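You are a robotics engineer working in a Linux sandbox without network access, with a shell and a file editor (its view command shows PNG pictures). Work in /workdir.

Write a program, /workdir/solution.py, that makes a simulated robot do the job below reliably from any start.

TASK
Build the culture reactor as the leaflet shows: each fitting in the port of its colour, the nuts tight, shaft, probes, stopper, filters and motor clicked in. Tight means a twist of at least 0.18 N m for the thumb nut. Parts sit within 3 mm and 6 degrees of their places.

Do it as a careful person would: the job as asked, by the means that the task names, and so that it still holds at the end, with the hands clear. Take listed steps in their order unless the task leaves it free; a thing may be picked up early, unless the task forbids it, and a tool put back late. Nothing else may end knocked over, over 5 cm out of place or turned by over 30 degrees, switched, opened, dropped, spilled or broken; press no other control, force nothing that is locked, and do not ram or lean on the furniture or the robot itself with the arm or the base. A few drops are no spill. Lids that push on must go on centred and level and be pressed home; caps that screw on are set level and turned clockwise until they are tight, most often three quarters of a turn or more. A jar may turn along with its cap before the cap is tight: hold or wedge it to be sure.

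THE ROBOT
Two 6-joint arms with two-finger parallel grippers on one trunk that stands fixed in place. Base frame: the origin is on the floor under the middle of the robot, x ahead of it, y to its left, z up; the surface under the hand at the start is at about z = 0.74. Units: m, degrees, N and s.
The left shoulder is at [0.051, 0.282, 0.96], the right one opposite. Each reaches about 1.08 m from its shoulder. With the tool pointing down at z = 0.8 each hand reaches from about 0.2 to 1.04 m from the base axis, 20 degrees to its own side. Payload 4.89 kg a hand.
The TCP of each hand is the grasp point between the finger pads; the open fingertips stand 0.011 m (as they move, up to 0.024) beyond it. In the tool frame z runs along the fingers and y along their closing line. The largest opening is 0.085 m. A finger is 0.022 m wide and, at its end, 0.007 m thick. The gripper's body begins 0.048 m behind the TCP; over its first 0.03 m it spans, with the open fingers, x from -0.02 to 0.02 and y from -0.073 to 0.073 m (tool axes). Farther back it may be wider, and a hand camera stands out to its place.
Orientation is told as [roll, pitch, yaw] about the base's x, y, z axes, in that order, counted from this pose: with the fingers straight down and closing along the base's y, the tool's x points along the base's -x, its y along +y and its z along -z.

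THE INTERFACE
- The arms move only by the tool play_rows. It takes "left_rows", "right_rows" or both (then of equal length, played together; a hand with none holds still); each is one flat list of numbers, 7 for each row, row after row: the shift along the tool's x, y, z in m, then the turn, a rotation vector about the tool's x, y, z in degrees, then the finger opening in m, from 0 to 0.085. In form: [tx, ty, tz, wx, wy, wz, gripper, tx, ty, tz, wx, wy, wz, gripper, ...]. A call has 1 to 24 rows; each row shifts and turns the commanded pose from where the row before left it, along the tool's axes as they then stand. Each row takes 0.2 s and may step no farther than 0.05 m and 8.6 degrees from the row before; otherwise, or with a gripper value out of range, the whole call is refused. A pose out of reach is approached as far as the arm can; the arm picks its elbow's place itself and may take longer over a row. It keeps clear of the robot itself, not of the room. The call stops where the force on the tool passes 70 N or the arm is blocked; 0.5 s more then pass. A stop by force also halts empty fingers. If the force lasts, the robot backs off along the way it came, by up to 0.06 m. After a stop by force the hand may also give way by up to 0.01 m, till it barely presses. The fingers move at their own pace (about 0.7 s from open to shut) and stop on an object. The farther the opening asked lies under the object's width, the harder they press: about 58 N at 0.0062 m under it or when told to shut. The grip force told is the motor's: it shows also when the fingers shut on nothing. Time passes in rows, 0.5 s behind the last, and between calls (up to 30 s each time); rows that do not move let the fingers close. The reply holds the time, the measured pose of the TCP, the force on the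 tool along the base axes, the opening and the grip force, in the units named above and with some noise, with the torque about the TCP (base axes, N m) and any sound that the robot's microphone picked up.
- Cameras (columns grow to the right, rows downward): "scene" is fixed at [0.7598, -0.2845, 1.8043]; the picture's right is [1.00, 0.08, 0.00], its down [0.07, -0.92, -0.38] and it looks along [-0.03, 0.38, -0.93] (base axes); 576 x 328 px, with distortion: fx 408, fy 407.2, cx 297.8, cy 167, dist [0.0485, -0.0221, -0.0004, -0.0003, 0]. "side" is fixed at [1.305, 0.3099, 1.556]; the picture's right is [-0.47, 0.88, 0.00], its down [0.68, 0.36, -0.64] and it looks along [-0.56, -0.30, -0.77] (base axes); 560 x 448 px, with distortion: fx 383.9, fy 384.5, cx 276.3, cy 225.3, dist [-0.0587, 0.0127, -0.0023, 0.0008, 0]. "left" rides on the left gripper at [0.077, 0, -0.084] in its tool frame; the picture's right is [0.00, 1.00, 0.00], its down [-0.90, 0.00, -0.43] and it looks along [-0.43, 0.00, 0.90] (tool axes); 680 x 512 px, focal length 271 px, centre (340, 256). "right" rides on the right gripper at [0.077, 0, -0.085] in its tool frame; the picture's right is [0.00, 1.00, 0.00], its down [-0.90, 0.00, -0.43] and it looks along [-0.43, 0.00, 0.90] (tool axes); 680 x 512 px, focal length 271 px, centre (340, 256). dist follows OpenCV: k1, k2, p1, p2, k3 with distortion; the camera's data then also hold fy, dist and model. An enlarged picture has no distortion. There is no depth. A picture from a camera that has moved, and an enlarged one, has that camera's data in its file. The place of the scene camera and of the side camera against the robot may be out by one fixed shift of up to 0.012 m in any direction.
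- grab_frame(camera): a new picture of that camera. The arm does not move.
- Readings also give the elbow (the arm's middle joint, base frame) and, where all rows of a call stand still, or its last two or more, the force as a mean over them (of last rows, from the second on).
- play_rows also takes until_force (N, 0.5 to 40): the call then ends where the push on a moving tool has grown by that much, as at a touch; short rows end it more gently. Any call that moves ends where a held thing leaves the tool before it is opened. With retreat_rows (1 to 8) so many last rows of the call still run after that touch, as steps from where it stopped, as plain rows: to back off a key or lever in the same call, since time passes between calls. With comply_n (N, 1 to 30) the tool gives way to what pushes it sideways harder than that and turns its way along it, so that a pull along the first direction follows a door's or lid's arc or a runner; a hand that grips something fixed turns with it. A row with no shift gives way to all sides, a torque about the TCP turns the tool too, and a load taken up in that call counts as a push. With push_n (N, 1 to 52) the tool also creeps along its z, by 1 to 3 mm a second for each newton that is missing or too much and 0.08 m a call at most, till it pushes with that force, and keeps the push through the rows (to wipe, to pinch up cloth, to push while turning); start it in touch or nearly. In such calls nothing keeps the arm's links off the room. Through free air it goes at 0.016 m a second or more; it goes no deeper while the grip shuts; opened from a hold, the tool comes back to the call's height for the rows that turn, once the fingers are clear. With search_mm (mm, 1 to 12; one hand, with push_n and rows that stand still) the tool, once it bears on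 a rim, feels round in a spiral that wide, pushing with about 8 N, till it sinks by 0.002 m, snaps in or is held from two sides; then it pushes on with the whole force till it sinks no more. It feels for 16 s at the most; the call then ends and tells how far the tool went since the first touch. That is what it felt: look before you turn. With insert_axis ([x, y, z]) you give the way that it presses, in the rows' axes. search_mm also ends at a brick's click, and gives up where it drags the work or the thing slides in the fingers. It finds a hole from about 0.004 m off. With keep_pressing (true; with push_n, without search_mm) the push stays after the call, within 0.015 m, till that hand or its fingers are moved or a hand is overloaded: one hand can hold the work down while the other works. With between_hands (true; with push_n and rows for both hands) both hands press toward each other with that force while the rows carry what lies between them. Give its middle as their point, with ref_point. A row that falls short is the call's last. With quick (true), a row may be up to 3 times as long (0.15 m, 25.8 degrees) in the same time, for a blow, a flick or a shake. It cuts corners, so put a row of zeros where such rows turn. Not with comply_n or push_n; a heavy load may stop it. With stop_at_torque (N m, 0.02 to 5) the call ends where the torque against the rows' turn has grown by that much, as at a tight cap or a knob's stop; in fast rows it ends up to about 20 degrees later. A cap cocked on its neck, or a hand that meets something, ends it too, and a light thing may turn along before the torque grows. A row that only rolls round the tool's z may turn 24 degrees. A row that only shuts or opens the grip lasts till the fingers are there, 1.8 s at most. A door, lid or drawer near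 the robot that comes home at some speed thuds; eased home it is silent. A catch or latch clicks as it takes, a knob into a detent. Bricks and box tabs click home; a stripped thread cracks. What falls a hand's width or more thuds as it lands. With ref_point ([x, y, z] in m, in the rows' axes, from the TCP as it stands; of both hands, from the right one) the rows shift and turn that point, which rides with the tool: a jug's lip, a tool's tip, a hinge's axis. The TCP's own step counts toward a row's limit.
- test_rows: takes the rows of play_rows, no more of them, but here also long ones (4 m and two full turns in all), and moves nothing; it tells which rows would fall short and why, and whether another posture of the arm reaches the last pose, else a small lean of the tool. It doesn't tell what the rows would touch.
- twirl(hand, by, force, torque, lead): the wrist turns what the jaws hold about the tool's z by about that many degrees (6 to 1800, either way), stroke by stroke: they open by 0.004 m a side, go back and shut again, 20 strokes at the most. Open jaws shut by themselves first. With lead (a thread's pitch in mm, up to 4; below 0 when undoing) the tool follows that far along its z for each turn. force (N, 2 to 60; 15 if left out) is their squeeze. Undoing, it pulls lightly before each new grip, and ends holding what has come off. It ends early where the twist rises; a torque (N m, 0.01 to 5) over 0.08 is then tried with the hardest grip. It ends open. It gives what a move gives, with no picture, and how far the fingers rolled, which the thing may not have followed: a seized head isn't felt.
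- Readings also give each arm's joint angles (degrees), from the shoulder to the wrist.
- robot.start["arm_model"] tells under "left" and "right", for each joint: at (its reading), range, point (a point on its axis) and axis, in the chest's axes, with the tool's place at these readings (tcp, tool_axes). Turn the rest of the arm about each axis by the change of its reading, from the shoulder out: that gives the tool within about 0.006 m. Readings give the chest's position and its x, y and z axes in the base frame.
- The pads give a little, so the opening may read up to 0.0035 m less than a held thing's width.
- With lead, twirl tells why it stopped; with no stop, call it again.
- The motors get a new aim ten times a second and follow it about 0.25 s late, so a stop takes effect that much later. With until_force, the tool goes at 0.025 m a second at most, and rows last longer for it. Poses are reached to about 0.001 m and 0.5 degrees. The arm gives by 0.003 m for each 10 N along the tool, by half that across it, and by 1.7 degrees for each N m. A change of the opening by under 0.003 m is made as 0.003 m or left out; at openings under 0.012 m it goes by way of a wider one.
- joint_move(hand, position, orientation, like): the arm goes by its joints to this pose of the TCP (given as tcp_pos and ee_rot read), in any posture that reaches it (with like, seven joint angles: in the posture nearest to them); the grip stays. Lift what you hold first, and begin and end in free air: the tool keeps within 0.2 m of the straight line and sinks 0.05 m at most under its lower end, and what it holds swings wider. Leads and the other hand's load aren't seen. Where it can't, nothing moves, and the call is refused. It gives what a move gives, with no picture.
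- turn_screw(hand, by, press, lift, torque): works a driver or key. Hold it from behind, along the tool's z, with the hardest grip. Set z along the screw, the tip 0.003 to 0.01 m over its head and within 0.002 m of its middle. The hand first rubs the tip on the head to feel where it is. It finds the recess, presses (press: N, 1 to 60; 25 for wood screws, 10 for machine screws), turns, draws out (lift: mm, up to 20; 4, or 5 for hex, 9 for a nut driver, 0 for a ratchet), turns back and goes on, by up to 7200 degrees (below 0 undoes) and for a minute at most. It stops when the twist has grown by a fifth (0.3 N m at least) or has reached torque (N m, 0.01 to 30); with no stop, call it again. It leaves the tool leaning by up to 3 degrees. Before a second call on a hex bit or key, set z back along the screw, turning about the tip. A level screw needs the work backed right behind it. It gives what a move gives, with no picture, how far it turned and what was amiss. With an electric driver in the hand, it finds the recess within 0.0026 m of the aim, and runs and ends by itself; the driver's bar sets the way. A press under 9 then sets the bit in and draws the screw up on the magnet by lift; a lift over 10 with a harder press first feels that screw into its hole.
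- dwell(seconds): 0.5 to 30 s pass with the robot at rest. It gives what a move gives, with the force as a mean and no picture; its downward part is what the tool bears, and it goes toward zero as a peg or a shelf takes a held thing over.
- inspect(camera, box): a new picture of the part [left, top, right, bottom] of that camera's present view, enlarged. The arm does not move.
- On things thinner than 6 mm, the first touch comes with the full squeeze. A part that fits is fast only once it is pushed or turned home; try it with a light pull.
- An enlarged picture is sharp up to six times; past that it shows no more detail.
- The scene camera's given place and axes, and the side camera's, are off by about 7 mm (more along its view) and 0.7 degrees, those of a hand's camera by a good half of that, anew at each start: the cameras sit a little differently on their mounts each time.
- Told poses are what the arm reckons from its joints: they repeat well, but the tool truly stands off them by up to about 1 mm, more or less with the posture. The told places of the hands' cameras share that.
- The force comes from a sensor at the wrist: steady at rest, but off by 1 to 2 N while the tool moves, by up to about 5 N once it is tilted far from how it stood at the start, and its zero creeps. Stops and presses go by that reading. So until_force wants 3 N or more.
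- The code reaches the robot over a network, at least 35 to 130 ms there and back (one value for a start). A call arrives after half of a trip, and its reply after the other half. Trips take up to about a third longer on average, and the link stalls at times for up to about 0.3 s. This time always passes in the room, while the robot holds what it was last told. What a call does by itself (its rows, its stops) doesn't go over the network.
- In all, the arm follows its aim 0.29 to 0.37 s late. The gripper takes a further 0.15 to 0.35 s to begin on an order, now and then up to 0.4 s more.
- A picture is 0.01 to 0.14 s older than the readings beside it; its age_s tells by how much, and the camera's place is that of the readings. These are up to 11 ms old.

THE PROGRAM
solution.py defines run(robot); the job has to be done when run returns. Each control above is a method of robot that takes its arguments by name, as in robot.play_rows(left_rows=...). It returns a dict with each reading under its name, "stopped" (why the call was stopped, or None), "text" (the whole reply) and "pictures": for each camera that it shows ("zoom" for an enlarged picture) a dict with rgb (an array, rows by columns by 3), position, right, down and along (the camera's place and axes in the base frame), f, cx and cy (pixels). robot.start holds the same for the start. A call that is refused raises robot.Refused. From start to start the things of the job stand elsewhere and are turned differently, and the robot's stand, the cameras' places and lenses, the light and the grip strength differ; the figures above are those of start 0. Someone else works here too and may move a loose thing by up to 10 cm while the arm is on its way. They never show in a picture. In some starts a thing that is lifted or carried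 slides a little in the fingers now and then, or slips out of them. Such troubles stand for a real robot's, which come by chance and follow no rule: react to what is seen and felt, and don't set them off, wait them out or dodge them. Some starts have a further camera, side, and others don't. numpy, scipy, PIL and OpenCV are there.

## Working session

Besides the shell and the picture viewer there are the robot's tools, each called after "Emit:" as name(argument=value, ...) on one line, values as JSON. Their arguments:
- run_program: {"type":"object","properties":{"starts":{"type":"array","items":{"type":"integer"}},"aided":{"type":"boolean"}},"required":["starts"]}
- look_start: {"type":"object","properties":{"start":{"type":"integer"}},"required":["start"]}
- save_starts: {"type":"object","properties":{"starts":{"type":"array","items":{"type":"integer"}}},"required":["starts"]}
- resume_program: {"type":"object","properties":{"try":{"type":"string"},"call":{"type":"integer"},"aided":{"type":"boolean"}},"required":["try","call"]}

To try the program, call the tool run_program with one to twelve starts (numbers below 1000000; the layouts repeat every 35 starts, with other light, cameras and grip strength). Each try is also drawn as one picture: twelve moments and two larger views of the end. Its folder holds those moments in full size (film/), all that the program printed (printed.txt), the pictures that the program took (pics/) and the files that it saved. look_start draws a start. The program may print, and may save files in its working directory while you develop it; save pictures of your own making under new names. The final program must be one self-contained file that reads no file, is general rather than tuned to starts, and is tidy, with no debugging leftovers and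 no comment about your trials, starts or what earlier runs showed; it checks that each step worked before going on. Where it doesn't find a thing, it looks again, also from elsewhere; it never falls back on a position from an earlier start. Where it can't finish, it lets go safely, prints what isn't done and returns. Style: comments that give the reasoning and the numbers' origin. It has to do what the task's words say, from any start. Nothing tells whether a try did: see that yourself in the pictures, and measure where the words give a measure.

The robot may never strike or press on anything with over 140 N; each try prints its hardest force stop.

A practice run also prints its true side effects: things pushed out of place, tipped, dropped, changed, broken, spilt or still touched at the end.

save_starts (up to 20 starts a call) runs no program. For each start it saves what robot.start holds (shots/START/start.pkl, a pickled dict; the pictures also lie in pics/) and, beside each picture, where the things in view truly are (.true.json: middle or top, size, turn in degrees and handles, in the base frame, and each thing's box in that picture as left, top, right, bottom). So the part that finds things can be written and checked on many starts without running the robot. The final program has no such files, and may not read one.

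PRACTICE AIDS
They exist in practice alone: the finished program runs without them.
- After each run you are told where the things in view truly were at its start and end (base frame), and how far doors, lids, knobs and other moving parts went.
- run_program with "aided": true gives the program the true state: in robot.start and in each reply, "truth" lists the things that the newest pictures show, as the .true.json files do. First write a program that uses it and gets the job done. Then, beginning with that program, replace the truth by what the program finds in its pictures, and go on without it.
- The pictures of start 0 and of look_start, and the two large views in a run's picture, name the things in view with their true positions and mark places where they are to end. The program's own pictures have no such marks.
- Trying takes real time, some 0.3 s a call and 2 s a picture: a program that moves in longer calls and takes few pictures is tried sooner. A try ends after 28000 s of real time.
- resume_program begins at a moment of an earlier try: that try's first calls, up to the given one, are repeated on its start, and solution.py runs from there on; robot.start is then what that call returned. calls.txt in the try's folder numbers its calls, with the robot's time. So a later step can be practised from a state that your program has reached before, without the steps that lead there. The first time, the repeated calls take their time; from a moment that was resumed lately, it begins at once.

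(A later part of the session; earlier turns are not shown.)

```bash
tail -25 /workdir/log/013_start26/log.txt | cut -c1-260; echo ------; tail -25 /workdir/log/013_start9/log.txt | cut -c1-260; wc -l /workdir/dev/*.py
```

```text
strokes: 2
stopped: the twist at the wrist rose to the torque asked for
265/451s confirm thumb nut [-0.1, -0.0, -0.6] agree 0.77 #39 true-seen [-0.6, 0.9, 1.0] tilt 0
265/451s == stage 8 thumb nut cpu 32
269/456s fit thumb nut [732.9, 267.2, 748.9] tilt 0.0 agree 0.59 #40 true-seen [0.1, 0.8, 0.1] tilt 0
269/456s pick thumb nut lean 0 [0.0, 0.0, 29.0]
274/463s fit thumb nut [733.1, 267.4, 749.1] tilt 0.0 agree 0.73 #41 true-seen [-0.1, 0.6, -0.1] tilt 0
277/468s Traceback (most recent call last):
  File "/workdir/dev/devrun.py", line 39, in main
    write('== stage', k, getattr(stage, 'args', [''])[0], 'cpu %.0f' % time.process_time()); stage()
                                                                                             ~~~~~^^
  File "/workdir/dev/p7_job.py", line 232, in step
    self.fit_in(thing, seat)
    ~~~~~~~~~~~^^^^^^^^^^^^^
  File "/workdir/dev/p7_job.py", line 212, in fit_in
    self.fetch(thing, seat)
    ~~~~~~~~~~^^^^^^^^^^^^^
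  File "/workdir/dev/p7_job.py", line 199, in fetch
    return hand.pick(thing, grasp, view)
           ~~~~~~~~~^^^^^^^^^^^^^^^^^^^^
  File "/workdir/dev/p6_hand.py", line 110, in pick
    raise Trouble(f'the fingers met something on their way to the {thing.name}')
p4_arm.Trouble: the fingers met something on their way to the thumb nut

277/468s end cpu 32
------
0/0s == stage 0  cpu 0
40/52s stock [('base', [724.4, 30.6]), ('head ', [1065.5, 129.2]), ('rack', [528.2, -97.4]), ('leafl', [942.7, -204.3]), ('holde', [459.9, 27.5]), ('motor', [397.3, -97.2]), ('space', [923.8, 145.6]), ('drive', [465.0, 106.2]), ('filte', [503.0, 33.6]), ('plas
40/52s == stage 1  cpu 28
56/107s base [723.7, 30.4, 740.0] -95.96 ([-0.7, -0.2, -0.0], [0.0, 0.0, 0.0]) agree 0.68 ([-1.6, 0.8, -0.4], [-0.2, 0.3, -0.1]) #1 #2 #3 #4 #5 true-seen [-0.7, 0.6, 0.0] tilt 0
56/107s == stage 2 stirrer shaft cpu 29
59/111s fit stirrer shaft [477.9, -89.8, 804.5] tilt 0.1 agree 0.21 #6 true-seen [-2.9, -11.2, -0.5] tilt 0
59/111s Traceback (most recent call last):
  File "/workdir/dev/devrun.py", line 39, in main
    write('== stage', k, getattr(stage, 'args', [''])[0], 'cpu %.0f' % time.process_time()); stage()
                                                                                             ~~~~~^^
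  File "/workdir/dev/p7_job.py", line 232, in step
    self.fit_in(thing, seat)
    ~~~~~~~~~~~^^^^^^^^^^^^^
  File "/workdir/dev/p7_job.py", line 212, in fit_in
    self.fetch(thing, seat)
    ~~~~~~~~~~^^^^^^^^^^^^^
  File "/workdir/dev/p7_job.py", line 195, in fetch
    view = self.use(hand).examine(thing)
  File "/workdir/dev/p6_hand.py", line 100, in examine
    raise Trouble(f'the {thing.name} is not where it was')
p4_arm.Trouble: the stirrer shaft is not where it was

59/111s end cpu 29
    38 /workdir/dev/c1.py
    43 /workdir/dev/c2.py
    12 /workdir/dev/c3.py
    10 /workdir/dev/c4.py
    18 /workdir/dev/d_survey.py
    44 /workdir/dev/devrun.py
    20 /workdir/dev/dv.py
    18 /workdir/dev/e1.py
    58 /workdir/dev/e2.py
    41 /workdir/dev/e3.py
    35 /workdir/dev/e4.py
    38 /workdir/dev/e5.py
    20 /workdir/dev/fake.py
    65 /workdir/dev/lib0.py
    44 /workdir/dev/lib1.py
    15 /workdir/dev/mont.py
   177 /workdir/dev/p1_kin.py
   367 /workdir/dev/p2_world.py
   197 /workdir/dev/p3_vision.py
   170 /workdir/dev/p4_arm.py
   225 /workdir/dev/p5_survey.py
   285 /workdir/dev/p6_hand.py
   239 /workdir/dev/p7_job.py
     4 /workdir/dev/showlog.py
    15 /workdir/dev/t1.py
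    21 /workdir/dev/t2.py
    25 /workdir/dev/t3.py
    18 /workdir/dev/t4.py
    16 /workdir/dev/t5.py
     7 /workdir/dev/t6.py
    39 /workdir/dev/t7.py
    22 /workdir/dev/t8.py
     7 /workdir/dev/tr.py
    34 /workdir/dev/vis0.py
  2387 total
```

```bash
cd /workdir/dev; cat p1_kin.py p2_world.py
```

```text
import functools
import itertools
import math

import cv2
import numpy as np
from scipy.spatial import ConvexHull, KDTree
from scipy.spatial.transform import Rotation

MM = 0.001
UP = np.array([0.0, 0.0, 1.0])
TABLE = 0.74  # height of the bench, from the task's description


# ---------------------------------------------------------------- poses
# A pose is a 4 x 4 matrix; a stack of them is a path.

def pose(position=(0, 0, 0), rotation=np.eye(3)):
    T = np.eye(4)
    T[:3, :3], T[:3, 3] = rotation, position
    return T


def turn(axis, degrees):
    return Rotation.from_rotvec(np.radians(degrees) * unit(axis)).as_matrix()


def unit(v):
    v = np.asarray(v, float)
    return v / np.maximum(np.linalg.norm(v, axis=-1, keepdims=True), 1e-12)


def heading(degrees):
    return np.array([math.cos(math.radians(degrees)), math.sin(math.radians(degrees)), 0.0])


def bearing(v):
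    return math.degrees(math.atan2(v[1], v[0]))


def angle(a, b):
    return math.degrees(math.acos(np.clip(unit(a) @ unit(b), -1, 1)))


def wrap(degrees):
    return (degrees + 180) % 360 - 180


def inverse(T):
    return pose(-T[:3, :3].T @ T[:3, 3], T[:3, :3].T)


def apply(T, points):
    return np.asarray(points) @ T[:3, :3].T + T[:3, 3]


def shifted(T, by):
    return pose(T[:3, 3] + by, T[:3, :3])


def raised(path, by):
    return path + np.outer([0, 0, by, 0], [0, 0, 0, 1])


def spins(T, angles):
    """The pose turned about its own z by each of the angles."""
    return np.array([T @ pose(rotation=turn(UP, a)) for a in angles])


def standing(x, y, z=TABLE, yaw=0.0):
    return pose((x, y, z), turn(UP, yaw))


def flat_distance(a, b):
    return math.hypot(a[0] - b[0], a[1] - b[1])


def motion(A, B):
    """The shift and the turn (a rotation vector in degrees) from A to B, in A's axes."""
    T = inverse(A) @ B
    return np.r_[T[:3, 3], Rotation.from_matrix(T[:3, :3]).as_rotvec(degrees=True)]


def line(A, B, step=0.01, degrees=4.0):
    """The poses from A (left out) straight to B."""
    w = Rotation.from_matrix(A[:3, :3].T @ B[:3, :3]).as_rotvec()
    d = B[:3, 3] - A[:3, 3]
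    n = max(1, math.ceil(np.linalg.norm(d) / step - 1e-6), math.ceil(np.degrees(np.linalg.norm(w)) / degrees - 1e-6))
    k = np.arange(1, n + 1)[:, None] / n
    path = np.tile(np.eye(4), (n, 1, 1))
    path[:, :3, :3] = A[:3, :3] @ Rotation.from_rotvec(k * w).as_matrix()
    path[:, :3, 3] = A[:3, 3] + k * d
    return path


FINGERS_DOWN = np.diag([-1.0, 1.0, -1.0])  # the tool's axes at roll = pitch = yaw = 0


def hand_axes(yaw, lean=0.0, roll=0.0):
    """Tool axes with the camera looking toward `yaw`. A positive lean swings the fingers the same way, which
    brings the camera underneath; a roll makes one finger lower than the other."""
    return turn(UP, yaw) @ turn((1, 0, 0), roll) @ turn((0, 1, 0), -lean) @ FINGERS_DOWN


def tip_length(opening):
    """How far the fingertips stand beyond the TCP. The fingers swing on 57.5 mm links, which gives the
    11 mm (open) to 24 mm of the robot's description."""
    return math.sqrt(0.0575 ** 2 - (opening / 2 - 0.0057) ** 2) - 0.033


# ---------------------------------------------------------------- arm geometry

class Linkage:
    """Closed-form kinematics of one arm with the elbow up; lengths as in robot.start["arm_model"]."""
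    UPPER, FORE, SIDE, WRIST, TOOL = 0.425, 0.392, 0.134, 0.1, 0.242
    # Turn, shoulder, elbow, wrist pitch, wrist tilt and roll. The elbow stays 14 degrees from straight and the
    # wrist 30 from lined up, where the arm follows badly; the roll ends 3 degrees short of the allowed 170.
    LOW = np.radians([-165, -90, 14, -60, -60, -167])
    HIGH = np.radians([165, 108, 155, 268, 60, 167])

    def __init__(self, foot):
        self.foot = np.asarray(foot, float)
        self.side = -self.SIDE * np.sign(foot[1])  # the wrist sits toward the robot's middle

    def joints(self, path):
        """Joint angles for the poses, and whether each pose is within reach."""
        path = path.reshape(-1, 4, 4)
        W = path[:, :3, 3] - self.TOOL * path[:, :3, 2] - self.foot
        out = np.sqrt(np.maximum(W[:, 0] ** 2 + W[:, 1] ** 2 - self.SIDE ** 2, 1e-6))
        q = np.empty((len(path), 6))
        q[:, 0] = np.arctan2(W[:, 1], W[:, 0]) - np.arctan2(self.side, out)
        M = Rotation.from_euler('z', -q[:, :1]).as_matrix() @ path[:, :3, :3] @ FINGERS_DOWN
        pitch = np.arctan2(M[:, 0, 2], M[:, 2, 2])
        x, z = out - self.WRIST * np.cos(pitch), W[:, 2] + self.WRIST * np.sin(pitch)
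        bend = (x * x + z * z - self.UPPER ** 2 - self.FORE ** 2) / (2 * self.UPPER * self.FORE)
        q[:, 2] = np.arccos(np.clip(bend, -1, 1))
        q[:, 1] = np.arctan2(x, z) - np.arctan2(self.FORE * np.sin(q[:, 2]), self.UPPER + self.FORE * np.cos(q[:, 2]))
        q[:, 3] = q[:, 1] + q[:, 2] - pitch
        q[:, 4] = -np.arcsin(np.clip(M[:, 1, 2], -1, 1))
        q[:, 5] = np.arctan2(M[:, 1, 0], M[:, 1, 1])
        return q, ((q >= self.LOW) & (q <= self.HIGH)).all(1) & (out > 0.2)

    def reaches(self, path):
        q, ok = self.joints(path)
        return bool(ok.all()) and (len(q) < 2 or np.abs(np.diff(q[:, 5])).max() < math.pi)

    def chain(self, q):
        """Elbow, forearm's end, two wrist points and tool pose for rows of joint angles."""
        def in_plane(a):
            return np.stack([np.sin(a), 0 * a, np.cos(a)], 1)
        pitch = q[:, 1] + q[:, 2] - q[:, 3]
        elbow = self.UPPER * in_plane(q[:, 1])
        fore = elbow + self.FORE * in_plane(q[:, 1] + q[:, 2])
        first = fore + [0, self.side, 0]
        second = first + self.WRIST * in_plane(pitch + math.pi / 2)
        swing = Rotation.from_euler('z', q[:, :1])
        points = [swing.apply(p) + self.foot for p in (elbow, fore, first, second)]
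        path = np.tile(np.eye(4), (len(q), 1, 1))
        wrist = Rotation.from_euler('YXZ', np.stack([pitch, q[:, 4], q[:, 5]], 1))
        path[:, :3, :3] = (swing * wrist).as_matrix() @ FINGERS_DOWN
        path[:, :3, 3] = points[3] + self.TOOL * path[:, :3, 2]
        return points, path

    def sweep(self, A, B):
        """The poses from A (left out) to B with all joints moving evenly, so that none passes its limit."""
        (a, b), _ = self.joints(np.stack([A, B]))
        n = max(1, math.ceil(np.abs((b - a) * [3, 3, 3, 1.5, 1.5, 1]).max() / math.radians(4)))
        path = self.chain(a + (b - a) * np.arange(1, n + 1)[:, None] / n)[1]
        path[-1] = B
        return path


LOG = []  # dev
def log(*a):  # dev
    for f in LOG: f(*a)  # dev
def mm(v): return np.round(np.asarray(v) * 1e3, 1).tolist()  # dev
def dm(A, B): m = motion(A, B); return mm(A[:3, :3] @ m[:3]), np.round(A[:3, :3] @ m[3:], 1).tolist()  # dev
from p1_kin import *


# ---------------------------------------------------------------- shapes
# One description of each thing serves to find it in pictures and to keep the hand off it. All sizes are in mm
# and were measured on the kit with the hand camera; the origin is the middle of the underside, z points up.

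def within(points, box, border):
    return ((points > box[0] - border) & (points < box[1] + border)).all(-1)


class Shape:
    def __init__(self, margin=0):
        self.margin = margin * MM  # extra room that the hand leaves it
        self.drums = []    # x, y, bottom, top, radius, inner radius (above 0 for the glass, which hides nothing)
        self.blocks = []   # pose, half sizes
        self.rims = []     # circles that show as edges: x, y, z, radius
        self.flanks = []   # turned faces, which show by their outline: x, y, z0, r0, z1, r1
        self.creases = []  # straight edges: both ends
        self.spots = []    # point, colour

    def turned(self, profile, at=(0, 0)):
        """Adds a turned body from its (height, radius) corners, bottom to top. Blunt corners hardly show."""
        sides = np.diff(profile, axis=0)
        for k, (z, r) in enumerate(profile):
            if k in (0, len(sides)) or angle(sides[k - 1], sides[k]) > 55:
                self.rim(z, r, at)
        for (z0, r0), (z1, r1) in zip(profile, profile[1:]):
            if z1 > z0:
                self.flanks.append(np.array([*at, z0, r0, z1, r1]) * MM)
                self.drum(z0, z1, min(r0, r1), at)
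        return self

    def rim(self, z, r, at=(0, 0)):
        self.rims.append(np.array([*at, z, r]) * MM)
        return self

    def drum(self, bottom, top, r, at=(0, 0), inner=0):
        self.drums.append(np.array([*at, bottom, top, r, inner]) * MM)
        return self

    def block(self, low, high, T=np.eye(4), edges=True):
        low, high = np.array(low) * MM, np.array(high) * MM
        self.blocks.append((T @ pose((low + high) / 2), np.abs(high - low) / 2))
        if edges:
            for axis, a, b in itertools.product(range(3), (0, 1), (0, 1)):
                ends = [np.where(np.roll([e, a, b], axis), high, low) for e in (0, 1)]
                self.creases.append(apply(T, ends))
        return self

    def crease(self, corners, T=np.eye(4)):
        corners = apply(T, np.array(corners) * MM)
        self.creases += [corners[k:k + 2] for k in range(len(corners) - 1)]
        return self

    def spot(self, colour, z, r=0, at=(0, 0), count=1):
        for a in np.arange(count) * 360 / count:
            self.spots.append(((np.array([*at, z]) + r * heading(a)) * MM, colour))
        return self

    def pieces(self):
        """Points all over the surface of each drum and block, closer together on the thinner ones."""
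        def spread(a, b, gap):
            return np.linspace(a, b, max(2, math.ceil((b - a) / gap) + 1))
        points = []
        for x, y, bottom, top, r, _ in self.drums:
            gap = np.clip(r / 2, 4 * MM, 14 * MM)
            rings = [(z, r) for z in spread(bottom, top, gap)] + [(z, r / 2) for z in (bottom, top)]
            points.append(np.array([(x + s * math.cos(a), y + s * math.sin(a), z)
                                    for z, s in rings for a in spread(0, 2 * math.pi, gap / s)[1:]]))
        for T, half in self.blocks:
            gap = np.clip(half.min(), 4 * MM, 14 * MM)
            grid = np.stack(np.meshgrid(*[spread(-h, h, gap) for h in half]), -1).reshape(-1, 3)
            points.append(apply(T, grid[(np.abs(grid) > half - 1e-6).any(1)]))
        return points

    def skin(self):
        return np.concatenate(self.pieces)

    def box(self):
        return np.array([self.skin.min(0), self.skin.max(0)])

    def ball(self):
        """Middle and radius of a ball round the shape."""
        return self.box.mean(0), np.linalg.norm(self.skin - self.box.mean(0), axis=1).max()

    def distance(self, points, cap):
        """Distance from the surface, up to `cap`; below 0 inside."""
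        distance, near = np.full(len(points), cap), within(points, self.box, cap)
        points = points[near]
        excess = [np.abs(apply(inverse(T), points)) - half for T, half in self.blocks]
        for x, y, bottom, top, r, inner in self.drums:
            out = np.hypot(points[:, 0] - x, points[:, 1] - y)
            across = np.maximum(out - r, inner - out) if inner else out - r
            excess.append(np.stack([across, np.maximum(bottom - points[:, 2], points[:, 2] - top)], 1))
        each = [np.linalg.norm(np.maximum(e, 0), axis=1) + np.minimum(e.max(1), 0) for e in excess]
        distance[near] = np.minimum(np.min(each, 0), cap)
        return distance

    def hides(self, points, eye, slack):
        """Which points lie behind the shape, shrunk by `slack`, as seen from the eye."""
        def slab(start, ray, low, high):
            ray = np.where(np.abs(ray) < 1e-9, 1e-9, ray)
            a, b = (low - start) / ray, (high - start) / ray
            return np.minimum(a, b), np.maximum(a, b)
        ray, hidden = eye - points, np.zeros(len(points), bool)
        for T, half in self.blocks:
            enter, leave = slab(apply(inverse(T), points), ray @ T[:3, :3], slack - half, half - slack)
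            enter, leave = enter.max(1), leave.min(1)
            hidden |= (np.maximum(enter, 0) < leave) & (leave < 1)  # a block round the eye is the camera's housing
        drums = np.array([d for d in self.drums if not d[5]])
        if len(drums):
            x, y, bottom, top, r, _ = drums.T
            dx, dy, flat = points[:, :1] - x, points[:, 1:2] - y, (ray[:, :2] ** 2).sum(1, keepdims=True) + 1e-12
            nearest = -(dx * ray[:, :1] + dy * ray[:, 1:2]) / flat
            half = np.sqrt(np.maximum(nearest ** 2 - (dx * dx + dy * dy - (r - slack) ** 2) / flat, 0))
            enter, leave = slab(points[:, 2:], ray[:, 2:], bottom + slack, top - slack)
            enter, leave = np.maximum(enter, nearest - half), np.minimum(leave, nearest + half)
            hidden |= (np.maximum(enter, 0) < np.minimum(leave, 1)).any(1)
        return hidden

    def outline(self, eye, gap):
        """Points, `gap` apart, on all lines that may show as edges from the eye, and the lines' directions."""
        def middles(length):
            n = max(1, round(length / gap))
            return (np.arange(n)[:, None] + 0.5) / n
        points, ways, lines = [], [], list(self.creases)
        for x, y, z, r in self.rims:
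            a = 2 * math.pi * middles(max(2 * math.pi * r, 8 * gap))
            points.append(np.hstack([x + r * np.cos(a), y + r * np.sin(a), z + 0 * a]))
            ways.append(np.hstack([-np.sin(a), np.cos(a), 0 * a]))
        for x, y, z0, r0, z1, r1 in self.flanks:
            toward = eye - (x, y, z0)
            grazing = (r0 + (r1 - r0) / (z1 - z0) * toward[2]) / max(math.hypot(*toward[:2]), 1e-6)
            if abs(grazing) < 0.95:
                for sign in (1, -1):
                    out = heading(bearing(toward) + sign * math.degrees(math.acos(grazing)))
                    lines.append([(x, y, z0) + r0 * out, (x, y, z1) + r1 * out])
        for k, (a, b) in enumerate(lines):  # flanks show against the background, so they get twice the points
            points.append(a + (b - a) * middles(np.linalg.norm(b - a) * (1 if k < len(self.creases) else 2)))
            ways.append(np.tile(unit(b - a), (len(points[-1]), 1)))
        return np.concatenate(points), np.concatenate(ways)


STUD_CIRCLE, STUD_ANGLES = 74, (90, 215, 325)  # uneven, so that the head plate fits one way only
PORT_CIRCLE = 36
PORTS = {'red': 0, 'blue': 60, 'yellow': 120, 'green': 180, 'orange': 240, 'black': 300}
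BEARING_FLOOR, BEARING_TOP, VESSEL_TOP, STUD_TOP = 27, 45, 110, 132
VESSEL_OUTSIDE, VESSEL_INSIDE = 56, 48.8
PLATE_TOP, COLLAR_TOP, BOSS_TOP = 6, 11, 24


def round_about(radius, degrees):
    return radius * heading(degrees)[:2]


def base_shape():
    shape = Shape().block((-85, -90, 0), (85, 90, 20)).drum(20, 32, 62, inner=VESSEL_INSIDE)
    shape.drum(20, VESSEL_TOP, VESSEL_OUTSIDE, inner=VESSEL_INSIDE)
    shape.rim(VESSEL_TOP, VESSEL_OUTSIDE).rim(VESSEL_TOP, VESSEL_INSIDE).spot('gasket', VESSEL_TOP, 52.4, count=16)
    shape.drum(20, BEARING_TOP, 11).rim(BEARING_TOP, 11)
    for a in STUD_ANGLES:
        shape.turned([(20, 6), (VESSEL_TOP, 6), (VESSEL_TOP, 3), (STUD_TOP, 3)], round_about(STUD_CIRCLE, a))
    return shape


def plate_shape():
    shape = Shape().drum(0, PLATE_TOP, 62).turned([(PLATE_TOP, 16), (BOSS_TOP, 16)]).rim(BOSS_TOP, 5.3)
    for a in STUD_ANGLES:
        shape.rim(PLATE_TOP, 3.45, round_about(STUD_CIRCLE, a))
        for out, r in ((35, 39), (58, 24), (STUD_CIRCLE, 14)):
            shape.drum(0, PLATE_TOP, r, round_about(out, a))
    for colour, a in PORTS.items():
        at = round_about(PORT_CIRCLE, a)
        shape.turned([(PLATE_TOP, 10), (COLLAR_TOP, 10)], at).spot(colour, COLLAR_TOP, 8.5, at, 4)
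    return shape


def impeller_shape(blades, blade):
    shape = Shape().rim(19, 9).rim(19, 5.5).drum(0, 19, 9).drum(0, 10, 20, inner=9)
    for a in np.arange(blades) * 360 / blades:
        shape.crease(blade, pose(rotation=turn(UP, a)))
    return shape


def probe_shape(stem, colour):
    profile = [(0, 4), (2, 6), (stem, 6), (stem, 9), (stem + 36, 9), (stem + 36, 4.5), (stem + 42, 4.5)]
    return Shape().turned(profile).spot(colour, stem + 36, 7, count=4)


def leaflet_shape():
    """An A3 sheet on a stand, leaning back by 30 degrees; the origin is the middle of its lower edge."""
    shape = Shape(margin=15).block((-210, 0, 0), (210, 1, 300), pose(rotation=turn((1, 0, 0), -30)))
    return shape.block((-210, 150, 0), (210, 191, 250), edges=False)


@functools.lru_cache(maxsize=None)
def hand_shape(opening):
    """The gripper with its camera in the tool's frame, for an opening in whole mm."""
    inner, tip = opening / 2, tip_length(opening * MM) / MM
    shape = Shape().block((-30, -max(63, inner + 31), -100), (30, max(63, inner + 31), -60), edges=False)
    shape.drum(-200, -85, 43).block((53, -24, -115), (101, 24, -66), edges=False)
    for side in (1, -1):
        shape.block((-11, side * inner, tip - 37.5), (11, side * (inner + 7.5), tip), edges=False)
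        shape.block((-16, side * (inner + 1), -60), (16, side * (inner + 31), tip - 37.5), edges=False)
    return shape


class Kind:
    """A kind of part. It is `width` wide where the pads hold it, and the fingertips reach down to one of the
    heights `lows`, the first if there is room. The hand may lean by up to `lean` when it puts the part in.
    `period` is the turn about its axis after which it looks the same (0: any turn); `tilt` is that of its axis
    as the kit is laid out."""

    def __init__(self, shape, width, lows, lean=0, period=0, tilt=0, count=1):
        self.shape, self.lean, self.period, self.tilt, self.count = shape, lean, period, tilt, count
        self.width, self.lows, self.keyed = width * MM, np.array(lows) * MM, period == 360
        self.length = shape.skin[:, 2].max()

    def rests(self):
        """The poses in which it stays on a level top, with its middle over the origin: on each side of its
        profile's hull that it would have to be tipped off by 10 degrees or more."""
        drums = np.array(self.shape.drums)
        weights = (drums[:, 3] - drums[:, 2]) * drums[:, 4] ** 2
        centre = np.array([0, np.average(drums[:, 2:4].mean(1), weights=weights)])
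        corners = np.array([(side * r, z) for _, _, *ends, r, _ in drums for z in ends for side in (1, -1)])
        hull, poses = ConvexHull(corners), []
        for ends, (across, along, offset) in zip(hull.simplices, hull.equations):
            height = -(centre[1] * along + offset)
            spread = (corners[ends] - centre) @ (along, -across)
            if across > -1e-6 and min(spread.max(), -spread.min()) > height * math.tan(math.radians(10)):
                R = turn((0, 1, 0), math.degrees(math.atan2(across, -along)))
                poses.append(pose((-R[0, 2] * self.length / 2, 0, -offset), R))
        return poses


def filter_shape():
    profile = [(0, 1.7), (2, 3), (9, 3), (9.4, 4), (12, 12.5), (21, 12.5), (23.6, 4), (24, 3), (31, 2.5)]
    return Shape().turned(profile).rim(15.5, 12.5).rim(17.5, 12.5)


def stopper_shape():
    return Shape().turned([(0, 4), (2, 6), (14, 6), (14, 9), (32.5, 9), (34, 7.5)]).rim(16, 9).rim(20, 9)


def condenser_shape():
    shape = Shape().turned([(0, 4), (2, 6), (38, 6), (38, 9), (53, 9), (53, 10.5), (72, 10.5), (72, 7.5), (86, 7.5)])
    return shape.rim(86, 4.5).spot('orange', 86, 6, count=4)


def air_pipe_shape():
    shape = Shape().turned([(0, 4), (2, 6), (73, 6), (73, 9), (86, 9), (86, 7.5), (121, 7.5)])
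    return shape.rim(121, 4.5).spot('green', 121, 6, count=4)


def motor_shape():
    shape = Shape().turned([(0, 19.3), (78, 19.3), (80, 17.3), (80, 8), (83, 8)])
    return shape.rim(32, 19.3).rim(52.5, 19.3).rim(65, 19.3).rim(80, 17.3)


KINDS = {
    'stirrer shaft': Kind(Shape().turned([(0, 5), (121, 5)]), 10, (94, 102), lean=60),
    'steel impeller': Kind(impeller_shape(6, [(10, 0, 10), (20, 0, 10), (20, 0, 0)]), 18, (11.5,), period=60),
    'spacer sleeve': Kind(Shape().turned([(0, 8.5), (20, 8.5)]).rim(20, 7), 17, (4,)),
    'plastic impeller': Kind(impeller_shape(3, [(9, -4.5, 9), (20, -4.5, 9), (20, 4.5, 1), (9, 4.5, 1)]), 18, (11.5,),
                             period=120),
    'head plate': Kind(plate_shape(), 32, (12.5,), lean=45, period=360),
    'thumb nut': Kind(Shape().turned([(0, 7.5), (6, 7.5), (6, 13), (18, 13)]).rim(18, 3.4), 26, (5,), count=3),
    'drive coupling': Kind(Shape().turned([(0, 10), (18, 10)]).rim(18, 6.8), 20, (4.5,)),
    'blanking stopper': Kind(stopper_shape(), 18, (13, 16, 19), lean=60, tilt=90),
    'temperature probe': Kind(probe_shape(58, 'yellow'), 18, (74, 80), lean=60),
    'oxygen probe': Kind(probe_shape(68, 'blue'), 18, (84, 90), lean=60),
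    'acidity probe': Kind(probe_shape(68, 'red'), 18, (84, 90), lean=60),
    'vent condenser': Kind(condenser_shape(), 21, (54, 59), lean=60),
    'air pipe': Kind(air_pipe_shape(), 15, (96, 104), lean=60),
    'filter': Kind(filter_shape(), 25, (6, 9, 12.5), lean=60, tilt=90, count=2),
    'motor': Kind(motor_shape(), 38.6, (36, 56), tilt=90),
}

# The rack's two rows of holes, 47 mm apart; the parts in them stand 4 mm above the bench.
RACK = {'stirrer shaft': (46, 23.5), 'air pipe': (0, 23.5), 'oxygen probe': (-46, 23.5),
        'temperature probe': (46, -23.5), 'acidity probe': (0, -23.5), 'vent condenser': (-46, -23.5)}
RACK_FLOOR = 4
HOLDER_TOP, HOLDER_HOLES = 18, ((-42, 6.5), (0, 3.5), (42, 3.5))


def rack_shape():
    shape = Shape().block((-68, -44, 0), (68, 44, 38))
    for name, at in RACK.items():
        shape.spots += [(p + np.array([*at, RACK_FLOOR]) * MM, colour) for p, colour in KINDS[name].shape.spots]
    return shape


def holder_shape():
    shape = Shape().block((-62, -20, 0), (62, 20, HOLDER_TOP))
    for x, r in HOLDER_HOLES:
        shape.rim(HOLDER_TOP, r, (x, 0))
    return shape


# ---------------------------------------------------------------- what stands where

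class Thing:
    def __init__(self, name, shape, T):
        self.name, self.shape, self.T = name, shape, T
        self.kind = KINDS.get(name)
        self.carrier = None  # the thing that it sits in and moves with
        self.lost = False  # whether it has to be looked for again

    @property
    def middle(self):
        return apply(self.T, self.shape.ball[0])

    def moved(self, T):
        return Thing(self.name, self.shape, T)


class World:
    def __init__(self):
        beam = Shape(margin=20).block((-100, -550, 800), (160, 550, 1000), edges=False)  # carries the two arms
        self.things = [Thing('robot', beam, np.eye(4))]
        self.bench = None  # corners of the bench's top

    def named(self, name):
        return [t for t in self.things if t.name == name]

    def move(self, thing, T):
        change = T @ inverse(thing.T)
        thing.T = T
        for other in self.things:
            if other.carrier is thing:
                self.move(other, change @ other.T)

    def apart_from(self, *things):
        return [t for t in self.things if t not in things]

    def near(self, points, reach, ignore):
        box = np.array([points.min(0), points.max(0)])
        return [t for t in self.apart_from(*ignore) if within(t.middle, box, t.shape.ball[1] + t.shape.margin + reach)]

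    def clearance(self, points, ignore, cap):
        """Distance of each point from the nearest thing, up to `cap`. The bench's height is known better than
        the things' places, so it is counted as 2 mm farther off."""
        flat = points.reshape(-1, 3)
        room = np.minimum(flat[:, 2] - TABLE + 2 * MM, cap)
        for thing in self.near(flat, cap, ignore):
            margin = thing.shape.margin
            room = np.minimum(room, thing.shape.distance(apply(inverse(thing.T), flat), cap + margin) - margin)
        return room.reshape(points.shape[:-1])

    def room(self, shape, path, ignore, cap=0.02):
        """The least clearance of the shape in each of the poses."""
        skins = shape.skin @ path[:, :3, :3].transpose(0, 2, 1) + path[:, None, :3, 3]
        room = self.clearance(skins, ignore, cap).min(1)
        slim = [apply(t.T, t.shape.skin) for t in self.near(skins.reshape(-1, 3), cap, ignore) if not t.shape.margin]
        if slim:  # a stud could pass between the shape's points, so the things' points are tried as well
            slim = np.concatenate(slim)
            for k, (T, skin) in enumerate(zip(path, skins)):
                points = slim[within(slim, (skin.min(0), skin.max(0)), cap)]
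                if len(points) and room[k] > 0:
                    room[k] = min(room[k], shape.distance(apply(inverse(T), points), cap).min())
        return room
```

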